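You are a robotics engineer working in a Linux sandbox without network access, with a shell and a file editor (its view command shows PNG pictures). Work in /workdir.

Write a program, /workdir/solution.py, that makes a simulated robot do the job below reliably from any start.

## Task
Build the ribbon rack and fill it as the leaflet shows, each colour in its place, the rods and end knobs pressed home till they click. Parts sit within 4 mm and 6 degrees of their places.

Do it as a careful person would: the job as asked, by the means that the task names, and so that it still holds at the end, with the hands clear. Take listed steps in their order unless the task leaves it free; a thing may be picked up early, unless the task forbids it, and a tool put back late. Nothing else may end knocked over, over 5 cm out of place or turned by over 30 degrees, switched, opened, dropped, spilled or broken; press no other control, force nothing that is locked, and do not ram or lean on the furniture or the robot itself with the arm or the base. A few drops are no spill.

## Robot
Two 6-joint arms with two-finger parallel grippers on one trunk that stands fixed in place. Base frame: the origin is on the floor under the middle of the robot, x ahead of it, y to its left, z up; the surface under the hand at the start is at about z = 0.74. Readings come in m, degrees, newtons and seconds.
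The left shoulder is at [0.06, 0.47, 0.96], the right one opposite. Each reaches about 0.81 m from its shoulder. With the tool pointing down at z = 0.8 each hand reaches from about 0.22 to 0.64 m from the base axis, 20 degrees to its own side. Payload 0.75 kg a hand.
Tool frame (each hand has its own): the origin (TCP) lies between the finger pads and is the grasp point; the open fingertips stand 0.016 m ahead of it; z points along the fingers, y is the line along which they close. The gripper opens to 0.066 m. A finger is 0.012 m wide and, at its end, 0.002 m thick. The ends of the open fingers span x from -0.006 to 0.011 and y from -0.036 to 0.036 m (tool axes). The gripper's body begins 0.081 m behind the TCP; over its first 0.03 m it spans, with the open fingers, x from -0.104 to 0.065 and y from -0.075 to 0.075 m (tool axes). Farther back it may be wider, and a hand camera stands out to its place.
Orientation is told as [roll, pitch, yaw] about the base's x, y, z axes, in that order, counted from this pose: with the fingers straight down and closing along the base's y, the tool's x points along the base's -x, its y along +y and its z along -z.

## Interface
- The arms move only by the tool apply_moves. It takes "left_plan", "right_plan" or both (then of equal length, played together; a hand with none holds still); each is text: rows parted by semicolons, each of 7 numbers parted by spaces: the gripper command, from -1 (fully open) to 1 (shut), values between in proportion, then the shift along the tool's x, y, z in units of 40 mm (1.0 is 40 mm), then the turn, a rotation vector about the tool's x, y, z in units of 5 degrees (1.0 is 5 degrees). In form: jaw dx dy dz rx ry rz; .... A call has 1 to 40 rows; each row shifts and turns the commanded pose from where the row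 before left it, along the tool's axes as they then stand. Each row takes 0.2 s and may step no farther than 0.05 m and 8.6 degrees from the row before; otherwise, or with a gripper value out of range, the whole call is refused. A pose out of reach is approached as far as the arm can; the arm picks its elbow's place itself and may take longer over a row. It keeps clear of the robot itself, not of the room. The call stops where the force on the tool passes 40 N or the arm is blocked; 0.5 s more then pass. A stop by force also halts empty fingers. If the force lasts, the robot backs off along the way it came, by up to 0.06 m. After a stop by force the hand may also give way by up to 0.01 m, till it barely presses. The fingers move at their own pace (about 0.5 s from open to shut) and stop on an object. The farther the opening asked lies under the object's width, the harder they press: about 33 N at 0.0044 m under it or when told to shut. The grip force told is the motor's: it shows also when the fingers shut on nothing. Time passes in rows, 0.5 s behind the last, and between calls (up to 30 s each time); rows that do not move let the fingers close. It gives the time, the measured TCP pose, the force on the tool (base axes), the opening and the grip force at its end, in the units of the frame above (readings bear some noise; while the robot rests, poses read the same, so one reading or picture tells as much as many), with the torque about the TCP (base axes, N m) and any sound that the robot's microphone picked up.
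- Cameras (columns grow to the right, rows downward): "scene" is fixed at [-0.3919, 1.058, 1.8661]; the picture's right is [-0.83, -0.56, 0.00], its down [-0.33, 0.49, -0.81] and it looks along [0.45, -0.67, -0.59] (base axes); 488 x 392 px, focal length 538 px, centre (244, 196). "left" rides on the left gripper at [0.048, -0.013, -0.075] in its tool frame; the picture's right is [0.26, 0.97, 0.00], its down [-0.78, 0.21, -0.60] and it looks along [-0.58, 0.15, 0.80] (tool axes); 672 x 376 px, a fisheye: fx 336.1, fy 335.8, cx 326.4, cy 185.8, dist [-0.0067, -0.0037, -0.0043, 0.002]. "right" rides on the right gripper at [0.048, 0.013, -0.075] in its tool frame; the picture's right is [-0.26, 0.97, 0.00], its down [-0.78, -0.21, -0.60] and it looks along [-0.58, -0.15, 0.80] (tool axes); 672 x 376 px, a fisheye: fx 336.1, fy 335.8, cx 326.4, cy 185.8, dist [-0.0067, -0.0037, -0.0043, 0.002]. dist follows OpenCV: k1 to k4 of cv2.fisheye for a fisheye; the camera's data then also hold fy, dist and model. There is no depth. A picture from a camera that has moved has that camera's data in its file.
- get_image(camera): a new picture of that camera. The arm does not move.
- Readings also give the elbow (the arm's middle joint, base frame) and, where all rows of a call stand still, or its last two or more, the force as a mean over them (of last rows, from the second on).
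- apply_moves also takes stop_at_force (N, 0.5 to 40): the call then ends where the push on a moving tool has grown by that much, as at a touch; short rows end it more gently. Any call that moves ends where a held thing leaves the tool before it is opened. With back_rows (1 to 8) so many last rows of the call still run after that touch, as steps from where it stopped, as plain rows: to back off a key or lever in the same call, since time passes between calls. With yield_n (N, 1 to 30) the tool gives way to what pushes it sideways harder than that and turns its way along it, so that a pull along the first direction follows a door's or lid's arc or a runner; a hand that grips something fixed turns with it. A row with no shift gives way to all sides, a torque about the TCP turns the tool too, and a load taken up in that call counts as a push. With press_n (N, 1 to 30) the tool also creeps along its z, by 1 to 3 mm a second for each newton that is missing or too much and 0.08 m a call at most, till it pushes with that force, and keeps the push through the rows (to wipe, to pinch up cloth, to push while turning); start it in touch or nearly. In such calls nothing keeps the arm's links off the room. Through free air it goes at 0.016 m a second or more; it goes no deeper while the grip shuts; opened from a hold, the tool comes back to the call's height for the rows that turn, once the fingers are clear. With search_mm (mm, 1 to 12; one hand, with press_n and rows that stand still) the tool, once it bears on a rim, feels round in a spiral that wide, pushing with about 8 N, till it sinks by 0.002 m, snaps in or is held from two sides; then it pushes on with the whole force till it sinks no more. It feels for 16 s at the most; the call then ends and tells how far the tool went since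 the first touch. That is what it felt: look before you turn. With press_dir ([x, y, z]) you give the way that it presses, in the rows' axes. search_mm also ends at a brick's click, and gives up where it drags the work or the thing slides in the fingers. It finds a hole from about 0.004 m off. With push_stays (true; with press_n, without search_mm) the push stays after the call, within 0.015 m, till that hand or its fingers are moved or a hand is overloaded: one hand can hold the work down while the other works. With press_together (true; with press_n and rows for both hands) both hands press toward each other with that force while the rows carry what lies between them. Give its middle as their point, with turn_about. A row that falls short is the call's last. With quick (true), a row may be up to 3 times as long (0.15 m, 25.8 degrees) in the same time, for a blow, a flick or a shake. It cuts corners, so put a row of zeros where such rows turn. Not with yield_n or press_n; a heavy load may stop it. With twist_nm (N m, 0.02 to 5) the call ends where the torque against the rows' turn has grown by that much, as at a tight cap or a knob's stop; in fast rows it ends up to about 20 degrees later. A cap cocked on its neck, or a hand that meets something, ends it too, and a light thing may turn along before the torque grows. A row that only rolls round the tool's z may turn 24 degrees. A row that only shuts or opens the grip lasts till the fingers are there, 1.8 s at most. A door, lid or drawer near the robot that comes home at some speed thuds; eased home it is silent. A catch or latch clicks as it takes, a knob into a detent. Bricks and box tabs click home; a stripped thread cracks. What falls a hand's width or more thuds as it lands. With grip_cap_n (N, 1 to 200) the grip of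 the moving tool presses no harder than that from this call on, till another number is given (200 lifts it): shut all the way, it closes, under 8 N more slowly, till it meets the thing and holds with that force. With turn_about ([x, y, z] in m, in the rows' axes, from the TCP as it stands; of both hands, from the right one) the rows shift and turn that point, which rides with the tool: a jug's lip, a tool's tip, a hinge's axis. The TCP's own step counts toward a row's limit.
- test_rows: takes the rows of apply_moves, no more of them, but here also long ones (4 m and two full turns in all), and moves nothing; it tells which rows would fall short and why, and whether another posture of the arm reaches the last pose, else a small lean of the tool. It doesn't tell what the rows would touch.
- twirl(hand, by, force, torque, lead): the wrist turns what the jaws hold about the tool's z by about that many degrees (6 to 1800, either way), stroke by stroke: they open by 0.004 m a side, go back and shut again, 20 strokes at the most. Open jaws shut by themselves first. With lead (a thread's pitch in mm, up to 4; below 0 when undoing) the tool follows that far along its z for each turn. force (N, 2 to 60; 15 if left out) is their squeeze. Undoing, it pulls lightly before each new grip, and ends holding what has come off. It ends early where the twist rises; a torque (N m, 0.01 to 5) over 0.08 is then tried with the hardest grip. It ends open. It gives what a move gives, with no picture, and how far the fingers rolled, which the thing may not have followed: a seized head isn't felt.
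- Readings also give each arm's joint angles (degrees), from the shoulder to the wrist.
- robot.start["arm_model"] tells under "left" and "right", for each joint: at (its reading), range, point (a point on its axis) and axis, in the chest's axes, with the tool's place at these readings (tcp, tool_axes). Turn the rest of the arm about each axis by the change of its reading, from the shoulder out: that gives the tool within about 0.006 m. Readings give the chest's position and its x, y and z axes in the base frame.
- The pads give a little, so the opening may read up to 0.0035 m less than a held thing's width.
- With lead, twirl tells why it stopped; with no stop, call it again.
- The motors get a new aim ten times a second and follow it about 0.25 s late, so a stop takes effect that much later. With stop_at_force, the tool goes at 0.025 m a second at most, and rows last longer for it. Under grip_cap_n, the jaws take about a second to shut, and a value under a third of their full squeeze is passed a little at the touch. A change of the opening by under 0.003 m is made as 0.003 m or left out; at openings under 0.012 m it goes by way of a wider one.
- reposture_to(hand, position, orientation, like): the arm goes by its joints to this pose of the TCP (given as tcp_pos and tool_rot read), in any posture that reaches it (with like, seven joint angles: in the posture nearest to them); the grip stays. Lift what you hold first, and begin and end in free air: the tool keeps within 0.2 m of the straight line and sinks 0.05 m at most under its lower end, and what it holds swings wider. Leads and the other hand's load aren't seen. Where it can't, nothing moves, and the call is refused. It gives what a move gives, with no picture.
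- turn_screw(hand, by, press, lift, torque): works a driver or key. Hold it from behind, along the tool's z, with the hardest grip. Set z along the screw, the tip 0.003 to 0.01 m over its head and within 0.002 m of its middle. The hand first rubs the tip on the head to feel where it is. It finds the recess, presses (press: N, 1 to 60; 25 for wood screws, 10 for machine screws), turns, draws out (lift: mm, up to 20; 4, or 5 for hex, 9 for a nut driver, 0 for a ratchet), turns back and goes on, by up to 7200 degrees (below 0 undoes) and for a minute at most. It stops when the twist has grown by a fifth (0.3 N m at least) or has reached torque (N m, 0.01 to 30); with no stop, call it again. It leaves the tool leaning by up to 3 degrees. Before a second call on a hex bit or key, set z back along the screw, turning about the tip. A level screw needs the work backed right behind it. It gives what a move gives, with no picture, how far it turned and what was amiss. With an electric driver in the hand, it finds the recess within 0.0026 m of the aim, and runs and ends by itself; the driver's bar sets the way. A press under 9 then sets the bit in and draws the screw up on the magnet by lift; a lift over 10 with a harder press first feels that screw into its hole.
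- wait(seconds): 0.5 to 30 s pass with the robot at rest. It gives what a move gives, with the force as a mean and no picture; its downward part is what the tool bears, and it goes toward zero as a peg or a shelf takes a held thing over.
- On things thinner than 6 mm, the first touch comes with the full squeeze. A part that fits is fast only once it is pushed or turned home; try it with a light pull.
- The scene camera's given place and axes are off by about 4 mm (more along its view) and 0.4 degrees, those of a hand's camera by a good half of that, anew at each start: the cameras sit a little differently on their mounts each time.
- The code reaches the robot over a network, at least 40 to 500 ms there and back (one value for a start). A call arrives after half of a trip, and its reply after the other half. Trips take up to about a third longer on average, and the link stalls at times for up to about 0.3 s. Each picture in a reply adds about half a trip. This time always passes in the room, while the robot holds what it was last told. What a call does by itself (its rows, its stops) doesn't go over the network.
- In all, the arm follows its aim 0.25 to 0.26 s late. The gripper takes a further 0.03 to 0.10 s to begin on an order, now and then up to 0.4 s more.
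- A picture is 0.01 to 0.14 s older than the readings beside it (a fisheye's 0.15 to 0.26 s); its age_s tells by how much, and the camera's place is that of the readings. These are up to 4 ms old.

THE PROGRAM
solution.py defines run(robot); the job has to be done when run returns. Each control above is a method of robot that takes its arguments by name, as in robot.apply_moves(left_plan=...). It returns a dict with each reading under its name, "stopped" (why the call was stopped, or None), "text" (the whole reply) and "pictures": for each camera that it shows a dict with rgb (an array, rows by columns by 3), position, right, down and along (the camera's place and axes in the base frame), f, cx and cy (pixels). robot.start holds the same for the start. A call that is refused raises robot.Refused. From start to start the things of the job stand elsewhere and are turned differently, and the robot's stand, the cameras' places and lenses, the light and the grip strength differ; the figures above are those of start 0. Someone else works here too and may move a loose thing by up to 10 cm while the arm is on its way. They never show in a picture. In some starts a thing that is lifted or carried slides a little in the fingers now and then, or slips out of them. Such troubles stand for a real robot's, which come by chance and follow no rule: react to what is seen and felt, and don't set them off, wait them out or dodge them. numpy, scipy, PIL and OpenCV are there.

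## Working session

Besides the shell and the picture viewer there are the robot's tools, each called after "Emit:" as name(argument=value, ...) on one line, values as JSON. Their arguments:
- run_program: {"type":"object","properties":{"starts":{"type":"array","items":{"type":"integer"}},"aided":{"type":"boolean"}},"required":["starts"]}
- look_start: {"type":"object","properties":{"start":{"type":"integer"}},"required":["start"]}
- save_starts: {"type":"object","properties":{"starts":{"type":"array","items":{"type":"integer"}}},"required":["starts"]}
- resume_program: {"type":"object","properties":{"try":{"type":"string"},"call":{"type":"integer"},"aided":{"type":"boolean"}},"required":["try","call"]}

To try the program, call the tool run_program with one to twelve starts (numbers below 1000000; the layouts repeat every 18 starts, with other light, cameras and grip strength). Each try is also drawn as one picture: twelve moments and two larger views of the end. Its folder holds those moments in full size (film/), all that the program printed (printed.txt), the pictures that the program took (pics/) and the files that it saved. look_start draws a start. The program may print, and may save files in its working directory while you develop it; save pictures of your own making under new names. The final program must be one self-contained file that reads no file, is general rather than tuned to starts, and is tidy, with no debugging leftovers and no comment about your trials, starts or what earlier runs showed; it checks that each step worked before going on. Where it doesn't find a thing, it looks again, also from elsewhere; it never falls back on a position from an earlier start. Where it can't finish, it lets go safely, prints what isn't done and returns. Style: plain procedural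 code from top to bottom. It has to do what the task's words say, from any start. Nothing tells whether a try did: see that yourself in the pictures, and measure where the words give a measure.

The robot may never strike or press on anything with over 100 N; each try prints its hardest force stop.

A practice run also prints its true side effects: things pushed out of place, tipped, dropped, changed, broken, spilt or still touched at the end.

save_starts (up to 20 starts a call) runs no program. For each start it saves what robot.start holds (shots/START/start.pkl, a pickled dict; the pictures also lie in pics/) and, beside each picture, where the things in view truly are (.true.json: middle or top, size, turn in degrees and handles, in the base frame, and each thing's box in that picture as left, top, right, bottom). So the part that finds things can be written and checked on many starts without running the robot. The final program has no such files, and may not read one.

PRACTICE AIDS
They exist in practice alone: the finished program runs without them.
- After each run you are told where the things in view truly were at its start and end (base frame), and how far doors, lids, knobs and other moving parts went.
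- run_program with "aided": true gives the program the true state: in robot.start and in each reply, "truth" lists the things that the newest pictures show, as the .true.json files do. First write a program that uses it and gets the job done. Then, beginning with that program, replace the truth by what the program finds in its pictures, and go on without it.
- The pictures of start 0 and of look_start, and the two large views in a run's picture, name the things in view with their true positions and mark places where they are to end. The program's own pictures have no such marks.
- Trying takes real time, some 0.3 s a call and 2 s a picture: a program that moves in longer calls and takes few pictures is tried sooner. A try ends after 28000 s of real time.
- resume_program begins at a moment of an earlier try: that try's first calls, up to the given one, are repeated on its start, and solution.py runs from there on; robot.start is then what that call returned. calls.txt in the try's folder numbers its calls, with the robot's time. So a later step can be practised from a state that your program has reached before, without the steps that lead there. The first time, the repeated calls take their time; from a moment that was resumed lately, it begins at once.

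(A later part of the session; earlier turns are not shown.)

```bash
cd /workdir/w; wc -l p[1-9]_*.py harness.py; ls ../runs | tail -5; cat p9_main.py
```

```text
   154 p1_geom.py
   192 p2_shapes.py
   503 p3_filter.py
   268 p4_find.py
   200 p5_move.py
   161 p6_plan.py
   148 p7_grasp.py
   227 p8_job.py
   359 p9_main.py
    62 harness.py
  2274 total
026_start224
026_start229
026_start230
026_start232
026_start233


# ---------------------------------------------------------------- picking parts up

places = {}      # for each part, in the leaflet's order: what it goes on, its pose there, the way in, how many mm it goes in


def list_places():
    places.clear()
    places["upright"] = "base", shift(SLOT_X, SLOT_Y, 0.5), -Z, TENON
    for rod, (x, z) in zip(RODS, ROD_HOLES):
        places[rod] = "upright", shift(x, -UPRIGHT_HALF, z), Y, PEG
    for rod, end, colours in zip(RODS, ROD_ENDS, LEAFLET):
        for k, colour in enumerate(colours):
            name = next(name for name in SPOOLS if things[name]["shape"]["colour"] == colour and name not in places)
            face = COLLAR + 2 + SPOOL_WIDTH * k
            places[name] = rod, shift(0, -face - SPOOL_WIDTH / 2, 0), Y, end - face
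    for rod, end, knob in zip(RODS, ROD_ENDS, KNOBS):
        places[knob] = rod, shift(0, TIP - end - KNOB_HALF, 0), Y, TIP
    places["bar"] = "base", shift(BAR_X, BAR_Y, BAR_SHOULDER), -Z, BAR_FOOT - BAR_SHOULDER


def place_of(name, out=0, aside=(0, 0, 0)):
    """A part's place in the room, some mm out along its way in."""
    parent, seat, way, _ = places[name]
    return where(parent) @ seat @ shift(*(aside - way * out))


def short_by(name):
    """How many mm a part still has to go in."""
    return -(inverse(place_of(name)) @ where(name))[:3, 3] @ places[name][2] / MM


def aim_at(hand, name, out, aside=(0, 0, 0)):
    return place_of(name, out, aside) @ on(name, hand)


def check_hold(hand, name, also=()):
    """Looks how a part lies in the fingers."""
    unsettle(name, 1.5, 1.5)
    view = look(hand, [name, *also])
    if not seen(view, name, 0.6, 8):
        raise Trouble(f"the {name} does not lie in the fingers as it did")
    return view


def let_go(hand, back=50):
    arms[hand]["weight"] = 0
    grip(hand, min(OPEN, arms[hand]["gap"] + 0.012), 2)
    move(hand, where(hand) @ shift(0, 0, -back), 15)


def close_in(hand, name, way, counted):
    """From before a grasp: looks, moves in, shuts the fingers and lets the part ride on the hand."""
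    G, planned = way["grasp"], where(name)
    for back in (24, 0):
        unsettle(root(name), 1.5, 0.5)
        view = look(hand, [name])
        distance, angle = apart(planned, where(name))
        if not seen(view, name, 0.6, 8) or distance > 0.015 or angle > 15:
            raise Trouble(f"the {name} is not where it was")
        move(hand, where(name) @ G @ shift(0, 0, -back), 20 if back else 10)
    grip(hand, 0, 4)
    if abs(arms[hand]["gap"] - way["width"] + MM) > 3 * MM:
        grip(hand, way["opening"])
        move(hand, where(hand) @ shift(0, 0, -50), 15)
        raise Trouble(f"the {name} is not between the fingers")
    unsettle(root(name), 1.5, 0.5)
    off = to_twist(on(hand, name) @ G) * [1, 0, 1, 0, 1, 0]
    A = adjoint(counted)
    put(name, hand, from_twist(off) @ inverse(counted), A @ spread([1, 0.15, 1], [0.4, 1.5, 0.4]) @ A.T)
    arms[hand]["weight"] = 2.5 * (name == "upright")


def fetch(name, hands):
    """Gets a part into one of these hands, held so that it can be put in its place. Gives that hand."""
    for hand, way, counted, meet in plan_carry(name, place_of(name), hands):
        other, before = OTHER[hand], way["grasp"] @ shift(0, 0, -65)
        log("step", hand, name, "merit", round(way["merit"], 2), "G", tw(way["grasp"]).round(), "q", joints_for(hand, (where(name) if meet is None else meet) @ way["grasp"]).round())
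        if things[name]["parent"] == hand:
            put(name, hand, inverse(counted), adjoint(counted) @ spread(1, 1) @ adjoint(counted).T)
            continue
        if meet is None:
            clear_way(hand, where(name) @ way["grasp"])
            travel({hand: where(name) @ before}, {hand: way["opening"]})
            close_in(hand, name, way, counted)
            move(hand, raised(hand, where(hand), where(hand)[2, 3] + 0.04), 12)
        else:
            travel({hand: meet @ before}, {hand: way["opening"]})
            travel({other: meet @ on(name, other)})
            check_hold(other, name)
            close_in(hand, name, way, counted)
            let_go(other)
    return hand if hand in hands else fetch(name, hands)


# ---------------------------------------------------------------- putting parts in

NUDGES = [(0, 0), (0, 0), (0, 0), (1.2, 0), (-1.2, 0), (0, 1.5), (0, -1.5), (2, 1), (-2, 1)]
PRESSED = RODS + KNOBS


def look_at_rack(hand, also=()):
    view = look(hand, ["base", *also])
    if agreement(view["marks"], "base")[1] < 0.65:
        raise Trouble("the rack is not where it was")
    return view


def post_watcher(hand, name):
    """Brings a held part toward its place, and the other hand to where it sees that place from the side."""
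    parent, seat, _, depth = places[name]
    other, tools = OTHER[hand], [aim_at(hand, name, out) for out in (0, depth + 35, depth + 70)]
    spot, distance, azimuth = place_of(name)[:3, 3], 0.2, 0
    if parent == "base":
        spot, distance, azimuth = apply(where("base"), seat[:3, 3] * [1, 1, 0]), 0.25, 75 * SIDE[other]
    clear_way(hand, tools[2])
    travel({hand: tools[2]})
    travel({other: plan_gaze(other, spot, distance, heading(where("base")) + azimuth, 55, tools)}, {other: OPEN})
    look_at_rack(other)


def watch(hand, name):
    """Looks at a held part and at the rack; both hands do, unless it is a spool."""
    unsettle("base", 1, 0.3)
    if name != "upright":
        loosen("upright", spread([0.3, 0.3, 0.1], [0.5, 0.1, 0.2]))
    if places[name][0] in RODS:
        loosen(places[name][0], spread(0, [0.4, 0, 0.4]))
    if name not in SPOOLS:
        unsettle(name, 1, 1)
        look_at_rack(OTHER[hand], [name])
    if agreement(check_hold(hand, name, ["base"])["marks"], "base")[1] < 0.65:
        raise Trouble("the rack is not where it was")


def line_up(hand, name, out, aside):
    for _ in range(4):
        move(hand, aim_at(hand, name, out, aside), 10)
        watch(hand, name)
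        distance, angle = apart(where(hand), aim_at(hand, name, out, aside))
        if distance < 3.5 * MM and angle < 2.5:
            return
    raise Trouble(f"the {name} does not line up with its place")


def enter(hand, name):
    """Brings a held part past the rim at which it could catch. Rods and knobs come in a little high,
    as the arm slides downward when they touch."""
    _, _, way, depth = places[name]
    rim = depth - TIP * (name in SPOOLS)
    for u, v in NUDGES:
        aside = u * X + (v + (name in PRESSED)) * np.cross(X, way)
        line_up(hand, name, depth + 7, aside)
        log("   lined up", name, tw(inverse(place_of(name, depth + 7, aside)) @ where(name)).round(1), "hold", tw(on(hand, name)).round(1))
        for deep, enough in ((8, 4),) if name in SPOOLS else ((4.5, 1.2), (8.5, 4.5)):
            move(hand, aim_at(hand, name, rim - deep, aside * (deep < 8.5)), 3, free=False)
            watch(hand, name)
            log("   entered", name, deep, round(rim - short_by(name), 1), tw(inverse(place_of(name)) @ where(name)).round(1))
            if short_by(name) > rim - enough:
                break
        else:
            return
        back_out(hand, name)
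    raise Trouble(f"the {name} catches at its place")


def back_out(hand, name):
    way = place_of(name)[:3, :3] @ places[name][2]
    move(hand, moved(where(hand), -way * (places[name][3] + 14 - short_by(name)) * MM), 5, free=False)


def brace_at(off):
    return where("upright") @ shift(0, off, 0) @ world["brace"]


def steady(name, G):
    """Sets the left hand's shut fingertips behind the upright, in line with a part that the right hand will
    press with its tool at G."""
    parent, seat = places[name][:2]
    world["brace"] = plan_brace((seat if parent == "upright" else places[parent][1])[:3, 3], place_of(name) @ G)
    log("   brace", tw(world["brace"]).round())
    travel({"left": brace_at(30)}, {"left": 0})
    for off in (7, 1):
        unsettle("base", 1.5, 0.5)
        look_at_rack("left")
        move("left", brace_at(off), 10, free=off > 1)


def press(name, G, most):
    """Presses a rod or a knob home against the left hand, harder and harder, till it clicks."""
    axis = where("upright")[:3, 1]
    try:
        for force in range(4, most + 1, 4):
            if world["clicked"]:
                break
            push_with("left", -axis * (force + 4), apply(where("left"), [0.004, 0, 0.0157]))
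            push_with("right", axis * force, place_of(name)[:3, 3])
            drive({"left": [brace_at(0)], "right": [place_of(name) @ G]}, free=False)
            log("   push", force, "short", tw(inverse(place_of(name)) @ where("right") @ inverse(G)).round(1))
    except Trouble as trouble:
        print(f"{name}: {trouble}")
    for hand in HANDS:
        push_with(hand)
    drive({"left": [brace_at(2)], "right": [where("right")]}, free=False)
    things[name]["fast"] = world["clicked"]


def shove(name):
    """Presses a knob that sits on its rod home with the right hand's shut fingertips."""
    ways = [style((0, -KNOB_HALF - 6, 0), 90, lean, 11, 0, 0, play=0) for lean in (35, 45, 55)]
    G = max(grasp_options("right", name, place_of(name, -5), ways), key=lambda way: way["merit"])["grasp"]
    world["clicked"] = False
    steady(name, G)
    travel({"right": place_of(name, 25) @ G}, {"right": 0})
    for out in (9, 3):
        unsettle("base", 1.5, 0.5)
        look_at_rack("right")
        move("right", place_of(name, out) @ G, 8, free=out > 3)
    press(name, G, 32)
    move("right", place_of(name, 25) @ G, 10, free=False)


def insert(name):
    """Takes a part to its place, puts it in and lets go."""
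    parent, seat, _, depth = places[name]
    hand = fetch(name, HANDS if parent == "base" else ["right"])
    mark("held " + name)
    if name in SPOOLS:
        clear_way(hand, aim_at(hand, name, 0))
    else:
        post_watcher(hand, name)
    travel({hand: aim_at(hand, name, depth + 35)})
    watch(hand, name)
    world["clicked"] = False
    try:
        enter(hand, name)
        if name in PRESSED:
            steady(name, on(name, hand))
            press(name, on(name, hand), 32 if name in RODS else 12)
            if name in RODS and not things[name]["fast"]:
                raise Trouble(f"the {name} has not clicked")
        else:
            move(hand, aim_at(hand, name, -2.5 * (parent == "base")), 8 if name in SPOOLS else 4, free=False)
            log("   seated", name, tw(inverse(place_of(name)) @ where(name)).round(1))
            if short_by(name) > 3:
                raise Trouble(f"the {name} stops short of its place")
    except Trouble:
        if held_by(hand) and short_by(name) < depth + 5:
            back_out(hand, name)
        raise
    if name in SPOOLS:
        put(name, parent, seat @ shift(0, 0, -1.8), spread([0.3, 1, 0.2], [1, 0, 1]))
    else:
        put(name, parent, seat, spread([0.3, 1, 0.3], 1) if name in PRESSED else spread(1, 1))
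    let_go(hand)
    unsettle("base", 1.5, 0.5)
    view = look_at_rack(hand)
    log("   placed", name, "%d/%.2f" % support(view["marks"].get(name, NO_MARKS)), tw(inverse(place_of(name)) @ where(name)).round(1), "base", tw(where("base")).round(1))
    if not seen(view, name, 0.6, 8) or not in_place(name):
        raise Trouble(f"the {name} is not seen in its place")


def in_place(name):
    """Whether a part lies in its place, as far as is known."""
    T = inverse(place_of(name)) @ where(name)
    tilt = np.arccos(min(1, abs(T[1, 1]))) / DEG
    return not lost(name) and root(name) == "base" and np.linalg.norm(T[:3, 3]) < 4.5 * MM and tilt < 6


def done(name):
    return in_place(name) and (name not in PRESSED or things[name].get("fast"))


def install(name):
    for attempt in range(6):
        try:
            if attempt:
                for hand in HANDS:
                    make_room(hand)
                locate("base")
                if things[name]["parent"] not in HANDS:
                    locate(name)
            if not in_place(name):
                insert(name)
            if name in KNOBS and not things[name].get("fast"):
                shove(name)
            if not done(name):
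                raise Trouble(f"the {name} has not clicked")
            mark("done " + name)
            return
        except Trouble as trouble:
            print(f"{name}: {trouble}")
            log("TROUBLE", name, trouble)
    raise Trouble(f"the {name} would not go in")


# ---------------------------------------------------------------- the job

def put_down(hand):
    """Sets what a hand holds on a free spot of the table."""
    around, points = obstacles(hand), hand_points(hand, arms[hand]["gap"], True)
    poses = [tool_pose(world["middle"] + [x, y, 0], bearing(hand, world["middle"] + [x, y, 0]), 15)
             for x in np.arange(-0.14, 0.2, 0.04) for y in np.arange(-0.5, 0.51, 0.04)]
    poses = [moved(T, Z * (TABLE + 2 * MM - apply(T, points)[:, 2].min())) for T in poses]
    T = max(poses, key=lambda T: min(clearance(apply(T, points), around, 0.05, 0), ease(hand, T) / 200))
    clear_way(hand, T)
    travel({hand: moved(T, Z * 0.03)})
    move(hand, T, 6, free=False)
    hand_over(held_by(hand), None)
    let_go(hand)


def inspect():
    """Looks at the rack from both sides. Gives the parts that are not in their places."""
    counts = {name: np.zeros(2) for name in places}
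    for hand, azimuth in (("right", 50), ("left", -40)):
        make_room(OTHER[hand])
        travel({hand: plan_gaze(hand, apply(where("base"), [0, 0.02, 0.05]), 0.3, azimuth, 45)}, {hand: OPEN})
        unsettle("base", 1.5, 0.5)
        for name, marks in look_at_rack(hand)["marks"].items():
            points, share = support(marks)
            counts[name] = counts.get(name, 0) + np.array([points, points * share])
    log("   inspect", {name: counts[name].round() for name in places})
    return [name for name in places if not done(name) or counts[name][1] < 0.4 * counts[name][0] - 4]


def build():
    survey()
    list_places()
    mark("surveyed")
    place_base()
    mark("based")
    for name in places:
        install(name)


def run(robot):
    start_arms(robot)
    add_parts()
    job()


def job():
    try:
        build()
        wrong = inspect()
    except (Trouble, world["robot"].Refused) as trouble:
        print(f"Given up: {trouble}.")
        log("GIVEN UP", trouble)
        wrong = [name for name in places if not done(name)] or ["the rack"]
    for hand in HANDS:
        try:
            if held_by(hand):
                put_down(hand)
            make_room(hand)
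        except Trouble as trouble:
            print(f"{hand} hand: {trouble}")
    print("Not done: " + ", ".join(wrong) if wrong else "The rack is built and filled.")
```

```bash
cd /workdir/w; cat p7_grasp.py
```

```text
# ---------------------------------------------------------------- grasps
# A grasp is the tool's pose in a part's frame. A style is a grasp with the part's width there and a cost;
# it stands for all the grasps that the part's symmetries make of it.

ROLLS = [pose(turn(Y, angle)) for angle in range(0, 360, 10)]


def style(place, yaw, lean, depth, width, cost, side=np.eye(4), play=17, last=True):
    """place: the point between the pads, in mm; depth: how far that lies ahead of the TCP; last: the part may
    be put in its place by this grasp."""
    G = shift(*place) @ side @ tool_pose((0, 0, 0), yaw, lean) @ shift(-2.5, 0, -depth)
    return {"grasp": G, "width": width * MM, "opening": min(OPEN, (width + play) * MM), "cost": cost + depth / 80, "last": last}


def styles(name):
    """The ways to hold a part, those that put it in its place first, and its symmetries."""
    if name in SPOOLS:
        return ([style((0, 0, 0), 90, lean, depth, 55.4, abs(lean - 15) / 200)
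                 for lean, depth in ((0, 1), (12, 1), (22, 1), (22, 6), (45, 11), (60, 11))],
                ROLLS + [R @ pose(turn(X, 180)) for R in ROLLS])
    if name in KNOBS:
        return [style((0, -1, 0), yaw, lean, depth, 25, abs(lean - 35) / 300) for yaw in (90, -90)
                for lean, depth in ((0, 11), (20, 8), (20, 12), (35, 8), (35, 13), (50, 10), (50, 14))], ROLLS
    if name in RODS:
        end = ROD_ENDS[RODS.index(name)]
        return ([style((0, -18, 0), 90, lean, depth, 11.4, abs(35 - lean) / 200) for lean, depth in ((20, 8), (35, 9), (50, 11))]
                + [style((0, -4, 0), -90, lean, depth, 21.4, 0, last=False) for lean, depth in ((0, 5), (15, 5), (30, 7), (15, 10))]
                + [style((0, -s, 0), yaw, lean, depth, 11.4, abs(30 - lean) / 200, last=False) for s in (37, end - 37)
                   for yaw in (90, -90) for lean, depth in ((0, 11), (20, 11), (35, 6))]), ROLLS
    if name == "upright":
        return [style((12, 0, 85), 0, lean, 3, 18.8, abs(lean - 25) / 200, play=26)
                for lean in (0, 15, 25, 35, 45)], [np.eye(4)]
    return ([style((0, y, 0), 90, lean, 8, 13.8, abs(y) / 200 + abs(lean - 20) / 300, play=play)
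             for y, play in ((0, 11), (-50, 16), (50, 16)) for lean in (0, 20, 40)]
            + [style((0, y, 0), yaw, lean, 12, 11.8, 0, pose(turn(Y, 90)), 12)
               for y in (-22, 22) for yaw in (90, -90) for lean in (0, 20)]), [np.eye(4), pose(turn(Z, 180))]


def merit(hand, T, points, around):
    """From below 0 (not possible) to 1: how well a tool pose, and the way to it along the fingers, suits a hand."""
    eased = ease(hand, T)
    if eased > 0:
        eased = min(eased, ease(hand, T @ shift(0, 0, -50)) + 5)
    if eased <= 0:
        return -1
    clear = min(clearance(apply(T @ shift(0, 0, -back), points), around, 0.012) + back * 0.1 * MM for back in (0, 20, 45))
    roots = clearance(apply(T, points[points[:, 2] < -0.03]), around)
    return min(eased / 30, 1) ** 0.5 * np.clip(min((clear - 0.5 * MM) / (4 * MM), (roots - 4 * MM) / (12 * MM)), -1, 1)


def grasp_options(hand, name, T, ways):
    """For each of some styles, with the part at T: its merit and its best grasp."""
    before = {key: things[name][key] for key in ("parent", "pose")}
    things[name].update(parent=None, pose=T)
    around, beside = (obstacles(hand, family(OTHER[hand]) + but) for but in ([], [name]))
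    things[name].update(before)
    options, symmetries = [], styles(name)[1]
    for way in ways:
        points, shut, best = hand_points(hand, way["opening"]), hand_points(hand, way["width"]), (-1, way["grasp"])
        for G in sorted((S @ way["grasp"] for S in symmetries), key=lambda G: (T @ G)[2, 2]):
            most = np.exp(-way["cost"] - 0.4 * (1 + (T @ G)[2, 2]))
            if most > best[0] and (T @ G)[2, 2] < -0.2:
                worth = min(merit(hand, T @ G, points, around), clearance(apply(T @ G, shut), beside, 4 * MM) / (4 * MM) + 0.1)
                best = max(best, (most * worth, G), key=lambda option: option[0])
        options.append(dict(way, merit=best[0], grasp=best[1]))
    return options


def meeting(grasps):
    """The best pose in the air for a part that both hands hold by these grasps, and its merit."""
    left, right = (grasps[hand][:3, 2] for hand in HANDS)
    own = np.column_stack([unit(left + right), unit(left - right), np.cross(unit(left + right), unit(left - right))])
    level = np.column_stack([-Z, -Y, np.cross(Z, Y)])
    poses = [pose(turn(Y, -ahead) @ turn(Z, yaw) @ turn(X, bank) @ level @ own.T, [x, 0, 0.99])
             for x in (0.33, 0.39) for ahead in (0, 25) for yaw in (-30, 0, 30) for bank in (-15, 15)]
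    merits = [min(ease(hand, T @ G @ shift(0, 0, -back)) for hand, G in grasps.items() for back in (0, 70)) for T in poses]
    return poses[int(np.argmax(merits))], max(merits) / 30


def plan_passing(name, giver, starts, ends, least):
    """The best way, if better than least, to pass a part from one of some grasps to one of some others."""
    taker, up, best = OTHER[giver], pose(None, 2 * Z), (least, None)
    for a in sorted(starts, key=lambda way: -way["merit"])[:6]:
        around = hand_solids(giver, up @ a["grasp"], a["width"] + 0.008)
        for b in sorted(ends, key=lambda way: -way["merit"])[:6]:
            points = hand_points(taker, b["opening"])
            most = 0.6 * min(a["merit"], b["merit"]) + 0.05 * (a["merit"] + b["merit"])
            for G in (S @ b["grasp"] for S in styles(name)[1][::2 if name != "bar" else 1]):
                if most <= best[0] or min(a["merit"], b["merit"]) <= 0 or not -0.5 < G[:3, 2] @ a["grasp"][:3, 2] < 0.6:
                    continue
                clear = clearance(apply(up @ G, points), around)
                bodies = clearance(apply(up @ G, points[points[:, 2] < -0.04]), around, 0.05)
                worth = most * min(1, clear / (5 * MM), (bodies - 0.01) / 0.03)
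                if worth > best[0]:
                    T, room = meeting({giver: a["grasp"], taker: G})
                    if worth * min(room, 1) > best[0]:
                        best = worth * min(room, 1), [(giver, a, a["grasp"], None), (taker, dict(b, grasp=G), b["grasp"], T)]
    return best


def plan_carry(name, goal, hands):
    """How to get a part to its goal in one of these hands: a list of steps, each a hand, a style with the
    grasp to take, the grasp as it is counted from then on, and the pose at which the part is passed over."""
    ways, holder = styles(name)[0], things[name]["parent"]
    ends = {hand: grasp_options(hand, name, goal, [way for way in ways if way["last"]]) for hand in hands}
    if holder in HANDS:
        gap = arms[holder]["gap"]
        held = {"grasp": on(name, holder), "width": gap, "opening": min(OPEN, gap + 0.01), "cost": 0, "merit": 1}
        starts = {holder: [held], OTHER[holder]: []}
        direct = [(holder, held, grasp_options(holder, name, goal, [held])[0])] * (holder in hands)
    else:
        starts = {hand: grasp_options(hand, name, where(name), ways) for hand in HANDS}
        direct = [(hand, a, b) for hand in hands for a, b in zip(starts[hand], ends[hand])]
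    best = max([(0.02, None)] + [(min(a["merit"], b["merit"]), [(hand, a, b["grasp"], None)]) for hand, a, b in direct],
               key=lambda plan: plan[0])
    for taker in hands if best[0] < 0.3 else ():
        best = max(best, plan_passing(name, OTHER[taker], starts[OTHER[taker]], ends[taker], best[0]), key=lambda plan: plan[0])
    if best[1] is None and holder in HANDS:
        best = plan_passing(name, holder, [held], [dict(way, merit=np.exp(-way["cost"])) for way in ways], 0.02)
    if best[1] is None:
        raise Trouble(f"there is no way to carry the {name}")
    return best[1]


def plan_brace(spot, other_tool):
    """The left tool's pose on the upright at which its shut fingertips bear on the back, at or near a spot.
    other_tool: where the right hand will be."""
    U, points = where("upright"), hand_points("left", 0)
    around = obstacles("left", family("right") + ["upright"])
    other = hand_solids("right", other_tool, arms["right"]["gap"])
    plate, roots, best = things["upright"]["shape"]["solids"][0], points[points[:, 2] < -0.03], (0, None)
    for lower in (0, 0.02, 0.04, 0.06):
        for yaw in range(-135, -29, 15):
            for lean in (45, 55, 65, 75):
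                T = tool_pose((0, 0, 0), yaw, lean)
                turned = apply(T, points)
                tip = turned[np.argmin(turned[:, 1] + 9 * (points[:, 2] < 0.01))]
                T = moved(T, np.array([spot[0], UPRIGHT_HALF * MM, spot[2] - lower]) - tip)
                most = np.exp(-abs(yaw + 90) / 300 - lower / 0.04)
                if most > best[0] and spot[2] - lower > 0.025:
                    worth = min(merit("left", U @ T, points, around), depths(plate, apply(T, roots)).min() / 0.02,
                                (clearance(apply(U @ T, roots), other, 0.06) - 0.01) / 0.03)
                    best = max(best, (most * worth, T), key=lambda option: option[0])
    if best[1] is None:
        raise Trouble("the left hand cannot get behind the upright")
    return best[1]
```

```bash
cd /workdir/w; cat p8_job.py p6_plan.py
```

```text
# ---------------------------------------------------------------- looking round

def nearest_hand(point):
    """The hand that looks at a point best: an empty one, and the nearer."""
    return min(HANDS, key=lambda hand: np.linalg.norm(shoulder(hand) - point) + 0.3 * bool(held_by(hand)))


def view_of(point, distance, swung=0):
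    """Takes a picture of a point from above. Gives it unfitted."""
    hand = nearest_hand(point)
    clear_way(hand, gaze(point, distance, bearing(hand, point) + swung, 35))
    T = plan_gaze(hand, point, distance, bearing(hand, point) + swung, 35)
    travel({hand: T}, {} if held_by(hand) else {hand: OPEN})
    return snap(hand)


def survey():
    """Finds the mat, the tray and the base, and reads the spools' colours."""
    spots = {"left": np.array([0.45, 0.26, TABLE]), "right": np.array([0.45, -0.38, TABLE])}
    for number, (azimuth, slant) in enumerate(((0, 27), (-25, 35), (25, 35), (0, 15), (-45, 40), (45, 40))):
        if number >= 3 and not lost("mat") and not lost("tray") and all(things[name]["sure"] for name in SPOOLS):
            break
        travel({hand: gaze(spots[hand], 0.42, azimuth, slant) for hand in HANDS})
        for hand, name, middle in (("left", "mat", -0.1 * Y), ("right", "tray", 0 * Y)):
            view = snap(hand)
            follow(view, [name])
            if seen(view, name, 0.7, 30) or find_holder(view, name, spots[hand] - middle, range(-30, 31, 5)):
                spots[hand] = apply(where(name), middle)
                if name == "tray":
                    read_colours(view)
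    if lost("mat") or lost("tray"):
        raise Trouble("the mat or the tray is not in sight")
    world["middle"] = (apply(where("mat"), -0.0965 * Y) + where("tray")[:3, 3]) / 2
    put("stand", None, pose(None, world["middle"]), spread(0, 0))
    things["base"]["pose"] = pose(None, world["middle"])
    things["bar"]["pose"] = where("mat") @ shift(*BAR_HOME)
    locate("base")
    locate("bar")


def recognise(view, name, spot):
    """Whether a picture shows a thing: where it was, in its holder that has been moved, or by itself."""
    carrier = root(name)
    follow(view, [name])
    if carrier in HOLDERS and (lost(name) or agreement(view["marks"], carrier)[1] < 0.7 or carrier not in view["marks"]):
        bare = carrier == "base" and family("base") == ["base"]
        yaws = range(0, 180, 6) if bare else heading(where(carrier)) + np.arange(-45, 46, 5)
        if not find_holder(view, carrier, spot + where(carrier)[:3, 3] - where(name)[:3, 3], yaws):
            return False
    if name in HOLDERS or (not lost(name) and seen(view, name, 0.7, 10)):
        return True
    return find_loose(view, name, spot)


def locate(name):
    """Finds a thing: looks where it last was, from several sides, and then all over the table."""
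    last = where(name)[:3, 3]
    last = np.array([np.clip(last[0], 0.3, 0.62), last[1], min(last[2], TABLE + 0.03)])
    others = sorted((world["middle"] + [x, y, 0] for x in (-0.08, 0.1) for y in (-0.5, -0.3, -0.1, 0.1, 0.3, 0.5)),
                    key=lambda spot: np.linalg.norm(spot - last))
    big = name in HOLDERS or name == "upright"
    for spot, swung in [(last, 0), (last, 40), (last, -40)] + [(spot, 0) for spot in others]:
        if not recognise(view_of(spot, 0.38 if big else 0.3, swung), name, spot):
            continue
        spot = where(name)[:3, 3]
        for swung in (-30, 30):
            if recognise(view_of(spot, 0.33 if big else 0.2, swung), name, spot) and np.linalg.norm(where(name)[:3, 3] - spot) < 0.02:
                return
    raise Trouble(f"the {name} is not in sight")


# ---------------------------------------------------------------- placing the base
# The base is drawn over the table, till both arms reach all of the rack.

BRIDGE = BASE_SIZE[1] - SLOT_Y - SLOT_SIZE[1]
DRAG, DRAG_RADIUS = 8.0, 0.09      # the base's friction in N, and its lever about the middle
PINCH_TWIST = 27                   # by so many degrees the fingers turn on the base before it turns with them


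def rack_ease(B):
    """How easily the arms reach the farthest places of a rack whose base lies at B."""
    needs = [("left", [tool_pose((0.026, 0.075, 0.09), 0, lean) for lean in (15, 30, 45)])]
    for x, z in ((-0.058, 0.045), (0.087, 0.115)):
        needs.append(("left", [tool_pose((x, 0.097, z), yaw, lean) for yaw in (-60, -75, -90) for lean in (45, 55)]))
        needs.append(("right", [pose(turn(Y, -roll), (x, 0.046, z)) @ tool_pose((0, 0, 0), 90, 22) for roll in (0, 20, 40)]))
    return min(max(ease(hand, B @ T) for T in poses) for hand, poses in needs)


def level_pose(x, y, yaw):
    return pose(turn(Z, yaw), [x, y, TABLE + BASE_SIZE[2] * MM])


def slide_path(corners):
    """Poses of the base, close together, along a line through some (x, y, yaw)."""
    path = []
    for a, b in zip(corners, corners[1:]):
        count = int(max(np.hypot(*np.subtract(b, a)[:2]) / 0.01, abs(b[2] - a[2]) / 5)) + 1
        path += [level_pose(*values) for values in np.linspace(a, b, count + 1)[1:]]
    return path


def plan_slide():
    """The way to a pose of the base at which the rack is in easy reach."""
    B, middle = where("base"), world["middle"]
    here = np.array([B[0, 3], B[1, 3], heading(B)])
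    points = skin(things["base"]["shape"])
    points = points[(points[:, 2] < -0.015) & (abs(points[:, :2]) > [0.115, 0.105]).any(1)]
    around = obstacles("base", family("left") + family("right"))

    def room(T):
        return clearance(apply(moved(T, Z * 0.002), points), around, 0.02, 0)

    goals = [(x, y, yaw) for x in middle[0] + np.arange(-0.085, 0.021, 0.015) for y in middle[1] + np.arange(-0.07, 0.071, 0.01)
             for yaw in range(-20, 21, 10)]
    worths = [min(rack_ease(level_pose(*goal)), 32) - 40 * np.hypot(*(goal - here)[:2]) - abs(goal[2]) / 10
              - abs(wrap(goal[2] - here[2])) / 20 - 1500 * max(0, 0.014 - room(level_pose(*goal))) for goal in goals]
    goal = np.array(goals[int(np.argmax(worths))])
    if 60 < here[2] - goal[2] or here[2] - goal[2] < -130:
        here[2] = here[2] % 360
    ways = [[here, goal]]
    ways += [[here, (x, y, here[2]), (x, y, goal[2]), goal] for x in middle[0] - np.array([0.03, 0.06])
             for y in middle[1] + np.arange(-0.03, 0.031, 0.01)]
    paths = [slide_path(corners) for corners in ways]
    return max(paths, key=lambda path: min(0.012, *map(room, path[2:] + path[-1:])) - len(path) * 2e-4)


def bridge_grips():
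    """The ways to pinch the strip between the base's slot and its edge."""
    middle = (SLOT_Y + SLOT_SIZE[1] + BASE_SIZE[1]) / 2
    return [style((SLOT_X + x, middle, -8), yaw, lean, 8, BRIDGE, abs(lean - 25) / 100 + abs(x) / 150, play=7)
            for lean in (-20, 0, 15, 30, 45) for yaw in (0, 180) for x in (0, -25, 25)]


def drag_to(hand, goal):
    """Draws the base a short way, leading by the force and the torque that its friction takes."""
    B, G = where("base"), on("base", hand)
    twist = to_twist(inverse(B) @ goal)
    drag = unit([twist[0], twist[1], twist[5] * DRAG_RADIUS]) * DRAG
    push_with(hand, B[:3, :2] @ drag[:2], B[:3, 3], Z * drag[2] * DRAG_RADIUS)
    arms[hand]["weight"] = 2
    hand_over("base", hand)
    try:
        drive({hand: [T @ G for T in line(B, goal, 6, 2.5)]}, rest=1, free=False)
    finally:
        push_with(hand)
        things["base"].update(parent=None, pose=where("base"))
    if not find_pinched(hand) or apart(where("base"), goal)[0] > 0.05:
        raise Trouble("the base has not followed the hand")
    log("   drag", tw(on("base", hand)).round(1), "short", tw(inverse(where("base")) @ goal).round(1), "base", tw(where("base")).round(1), "T", world["reply"][hand + "_wrist_torque"], "gap %.1f" % (arms[hand]["gap"] / MM))


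def find_pinched(hand):
    """Looks how the base has turned between the fingers."""
    B, pinch = where("base"), on("base", hand)[:3, 3]
    turned = [B @ pose(turn(Z, angle), pinch) @ pose(None, -pinch) for angle in (0, -7, 7, -14, 14)]
    things["base"]["lost"], view = True, snap(hand)
    try_poses(view, "base", [level_pose(*T[:2, 3], heading(T)) for T in turned], level(3, 3, 0.5, 0.5))
    return seen(view, "base", 0.65, 40)


def release_base(hand, way):
    """Turns the fingers square to the slot again, so that they cannot jam in it, and takes them out."""
    arms[hand]["weight"] = 0
    reset_aim(hand, arms[hand]["aim"], 1.5)
    for _ in range(3):
        G = pose(way["grasp"][:3, :3], on("base", hand)[:3, 3])
        drive({hand: line(where(hand), where("base") @ G, 6, 4)}, free=False)
        if arms[hand]["gap"] < way["width"] + MM:
            break
        find_pinched(hand)
    log("   release", tw(on("base", hand)).round(1), "gap %.1f" % (arms[hand]["gap"] / MM))
    grip(hand, max(way["opening"], arms[hand]["gap"] + 4 * MM))
    move(hand, where(hand) @ shift(0, 0, -45), 8)
    put("base", None, level_pose(*where("base")[:2, 3], heading(where("base"))), spread([2, 2, 0.1], [0.05, 0.05, 1]))


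def slide_base(path):
    """Draws the base along as much of a path as one hand can follow."""
    options, around = [], obstacles("base", family("left") + family("right"))
    yawed = np.cumsum([wrap(heading(B) - heading(A)) for A, B in zip([where("base")] + path, path)])
    for hand in HANDS:
        for way in bridge_grips():
            G, points = way["grasp"], hand_points(hand, way["opening"])
            tools = [B @ pose(turn(Z, np.clip(yaw, -PINCH_TWIST, PINCH_TWIST)) @ G[:3, :3], G[:3, 3]) for B, yaw in zip(path, yawed)]
            eases = np.minimum.accumulate([min(ease(hand, where("base") @ G @ shift(0, 0, -back)) for back in (0, 30))]
                                          + [min(ease(hand, T), ease(hand, B @ G)) for B, T in zip(path, tools)])
            count = 0
            while count < len(path) and eases[count + 1] > 8 and clearance(apply(tools[count], points), around) > 4 * MM:
                count += 1
            options.append((count + min(eases[count], 20) / 5 - 4 * way["cost"], count, hand, way))
    _, count, hand, way = max(options, key=lambda option: option[0])
    if count < 1:
        raise Trouble("no hand reaches the base's slot")
    log("   slide", hand, count, "of", len(path), tw(way["grasp"]).round())
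    make_room(OTHER[hand])
    travel({hand: raised(hand, where("base") @ way["grasp"], TABLE + 0.1)}, {hand: way["opening"]})
    for back in (28, 0):
        unsettle("base", 2, 1)
        view = look(hand, ["base"])
        if not seen(view, "base", 0.65, 60) or not seen(view, "base", 0.4, 30, [HOLLOW]):
            raise Trouble("the base is not where it was")
        move(hand, where("base") @ way["grasp"] @ shift(0, 0, -back), 15 if back else 6)
    try:
        grip(hand, 0, 4)
        if abs(arms[hand]["gap"] - way["width"] + MM) > 3 * MM:
            raise Trouble("the base is not between the fingers")
        for last in list(range(4, count - 1, 5)) + [count - 1]:
            drag_to(hand, path[last])
    finally:
        release_base(hand, way)
    for name in HOLDERS:
        unsettle(name, 3, 1)
    look(hand, ["base"])


def place_base():
    for attempt in range(8):
        if rack_ease(where("base")) > (22 if attempt < 3 else 14) and abs(heading(where("base"))) < 30:
            return
        try:
            slide_base(plan_slide())
        except Trouble as trouble:
            print(f"base: {trouble}")
            locate("base")
    raise Trouble("the base would not come within reach")


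# ---------------------------------------------------------------- free space

def depths(solid, points):
    """About how far points, in a solid's frame, lie outside it."""
    if "planes" in solid:
        return (points @ solid["planes"].T - solid["offsets"]).max(1)
    along = (points - solid["start"]) @ solid["axis"]
    across = np.linalg.norm(points - solid["start"] - np.outer(along, solid["axis"]), axis=1)
    return np.maximum(across - solid["radius"], np.maximum(-along, along - solid["length"]))


def skin(form):
    """Points spread over a shape's surface."""
    if "skin" not in form:
        found = []
        for solid in form["solids"]:
            cell, corners = np.clip(solid["reach"] / 6, 4 * MM, 14 * MM), solid["corners"]
            parts = np.linspace(0, 1, int(2 * solid["reach"] / cell) + 2)[:, None, None, None]
            points = np.vstack([corners, (corners[:, None] * parts + corners * (1 - parts)).reshape(-1, 3)])
            points = points[depths(solid, points) > -MM]
            found.append(points[np.unique((points / cell).round(), axis=0, return_index=True)[1]])
        form["skin"] = np.vstack(found)
    return form["skin"]


def solids_of(parts):
    """The solids of some shapes at their poses, each with the room's pose in its frame; their middles and reaches."""
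    found = [(solid, inverse(T), apply(T, solid["centre"])) for form, T in parts for solid in form["solids"]]
    return found, np.array([middle for _, _, middle in found]), np.array([solid["reach"] for solid, _, _ in found])


def obstacles(hand, but=()):
    """The solids that a hand has to keep clear of."""
    return solids_of([(thing["shape"], where(name)) for name, thing in things.items()
                      if thing["shape"] and not lost(name) and not riding(name, hand) and name not in but])


def hand_points(hand, opening, loaded=False):
    """Points of a hand and, if loaded, of what it holds, in the tool's frame."""
    points = [skin(things[hand]["shape"])]
    points += [skin(things[f"{hand} finger {side}"]["shape"]) + Y * side * opening / 2 for side in (-1, 1)]
    points += [apply(thing["pose"], skin(thing["shape"])) for name, thing in things.items()
               if loaded and thing["parent"] == hand and not name.startswith(hand)]
    return np.vstack(points)


def clearance(points, around, enough=0.03, floor=TABLE):
    """How far points of the room stay from the table and from some obstacles, up to enough."""
    solids, middles, reaches = around
    least = min(enough, points[:, 2].min() - floor)
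    outside = np.maximum(np.maximum(points.min(0) - middles, middles - points.max(0)), 0)
    for k in np.flatnonzero(np.linalg.norm(outside, axis=1) < reaches + enough):
        least = min(least, depths(solids[k][0], apply(solids[k][1], points)).min())
    return least


def arm_gap(hand, T, other_tool):
    """The distance between the middle lines of the two forearms and wrists, with the tools at these poses."""
    lines, parts = [], np.linspace(0, 1, 8)[:, None]
    for one, P in ((hand, T), (OTHER[hand], other_tool)):
        elbow, wrist = links(one, joints_for(one, P))[1][2:4]
        lines.append(np.vstack([wrist + (end - wrist) * parts for end in (elbow, apply(P, -0.08 * Z))]))
    return np.linalg.norm(lines[0][:, None] - lines[1], axis=2).min()


def raised(hand, T, height):
    """A pose lifted to a height, and drawn toward the shoulder where the arm needs that."""
    T = moved(T, Z * max(0, height - T[2, 3]))
    inward = unit((shoulder(hand) - T[:3, 3]) * [1, 1, 0])
    return next((P for P in (moved(T, inward * k * 0.01) for k in range(20)) if ease(hand, P) > 2), T)


def route(hand, T, opening):
    """The lowest path to a pose that keeps well clear of everything."""
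    here, around = where(hand), obstacles(hand)
    points, best = hand_points(hand, opening, True), None
    away = []
    if not held_by(hand) and clearance(apply(here, points), around) < 6 * MM:
        away = line(here, here @ shift(0, 0, -35), 18)
        here = away[-1]
    wanted = min([0.02] + [clearance(apply(P, points), around) - 2 * MM for P in (here, T)])
    for height in (0, 0.86, 0.91, 0.96, 1.01, 1.06)[3 * any(map(lost, HOLDERS)):]:
        over = [raised(hand, P, height) if P[2, 3] < height else P for P in (here, T)]
        path = sweep(hand, *over)
        path = line(here, over[0], 35) * (over[0] is not here) + path + line(over[1], T, 35) * (over[1] is not T)
        checks = [blend(A, B, part) for A, B in zip([here] + path, path) for part in (0.5, 1)]
        spare = min(clearance(apply(P, points), around) - min(0.02, wanted + 0.15 * min(apart(P, here)[0], apart(P, T)[0]))
                    for P in checks)
        if best is None or spare > best[0]:
            best = spare, path
        if spare >= 0:
            break
    return away + best[1]


def travel(goals, openings=None):
    """Takes hands to their goals through free space."""
    openings = openings or {}
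    drive({hand: route(hand, T, max(arms[hand]["gap"], openings.get(hand, 0))) for hand, T in goals.items()}, openings)


def make_room(hand):
    """Takes a hand up to its own side."""
    T = tool_pose([0.3, -0.36 * SIDE[hand], 1.03], 20 * SIDE[hand], 10)
    if apart(where(hand), T)[0] > 0.03:
        travel({hand: T})


def clear_way(hand, T):
    """Takes the other hand away if it is near the way to a pose."""
    if min(arm_gap(hand, P, where(OTHER[hand])) for P in sweep(hand, where(hand), T)[1:] + [T]) < 0.2:
        make_room(OTHER[hand])


def gaze(target, distance, azimuth, slant):
    """The tool's pose at which its camera has a target in the clear part of its picture."""
    R = tool_pose(target, azimuth, slant - 27)
    return R @ pose(None, -turn(Y, -27) @ Z * distance) @ shift(-48, 0, 75)


def bearing(hand, point):
    """The direction in which a point lies from a hand's shoulder."""
    way = point - shoulder(hand)
    return np.arctan2(way[1], way[0]) / DEG


def hand_solids(hand, G, opening):
    """A hand's solids as obstacles, with its tool at G."""
    parts = [(things[hand]["shape"], G)]
    parts += [(things[f"{hand} finger {side}"]["shape"], G @ pose(None, Y * side * opening / 2)) for side in (-1, 1)]
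    return solids_of(parts)


def in_the_way(eye, target, around):
    """Whether an obstacle stands between an eye and a point, some way short of that point."""
    ray, length = unit(target - eye)[None], np.linalg.norm(target - eye) - 0.035
    return any(crosses(solid, apply(T, eye), ray @ T[:3, :3].T, np.array([length]))[0] for solid, T, _ in around[0])


def plan_gaze(hand, target, distance, azimuth, slant, other_tools=()):
    """A pose with a clear view of a target, near to the wanted one. other_tools: where the other hand will be."""
    other = OTHER[hand]
    groups = [obstacles(hand, [name for name in things if other_tools and riding(name, other)])]
    groups += [hand_solids(other, T, OPEN) for T in other_tools]
    points, best = hand_points(hand, arms[hand]["gap"], True), (0, None)
    for cost, further, swung, tilted in sorted((further / 0.5 + abs(swung) / 200 + abs(tilted) / 120, further, swung, tilted)
                                               for further in (0, 0.05, 0.11) for swung in range(-90, 91, 15)
                                               for tilted in (-30, -15, 0, 12)):
        T = gaze(target, distance + further, azimuth + swung, slant + tilted)
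        worth = min(ease(hand, T) / 15, 1) * np.exp(-cost)
        if worth > best[0]:
            worth *= min([(clearance(apply(T, points), group, 0.05) - 0.02) / 0.03 for group in groups]
                         + [(arm_gap(hand, T, P) - 0.16) / 0.05 for P in other_tools])
        if worth > best[0]:
            worth *= 0.3 if any(in_the_way(apply(T, [0.048, 0, -0.075]), target, group) for group in groups) else 1
            best = max(best, (worth, T), key=lambda option: option[0])
    if best[1] is None:
        raise Trouble(f"the {hand} hand finds no place to look from")
    return best[1]
```

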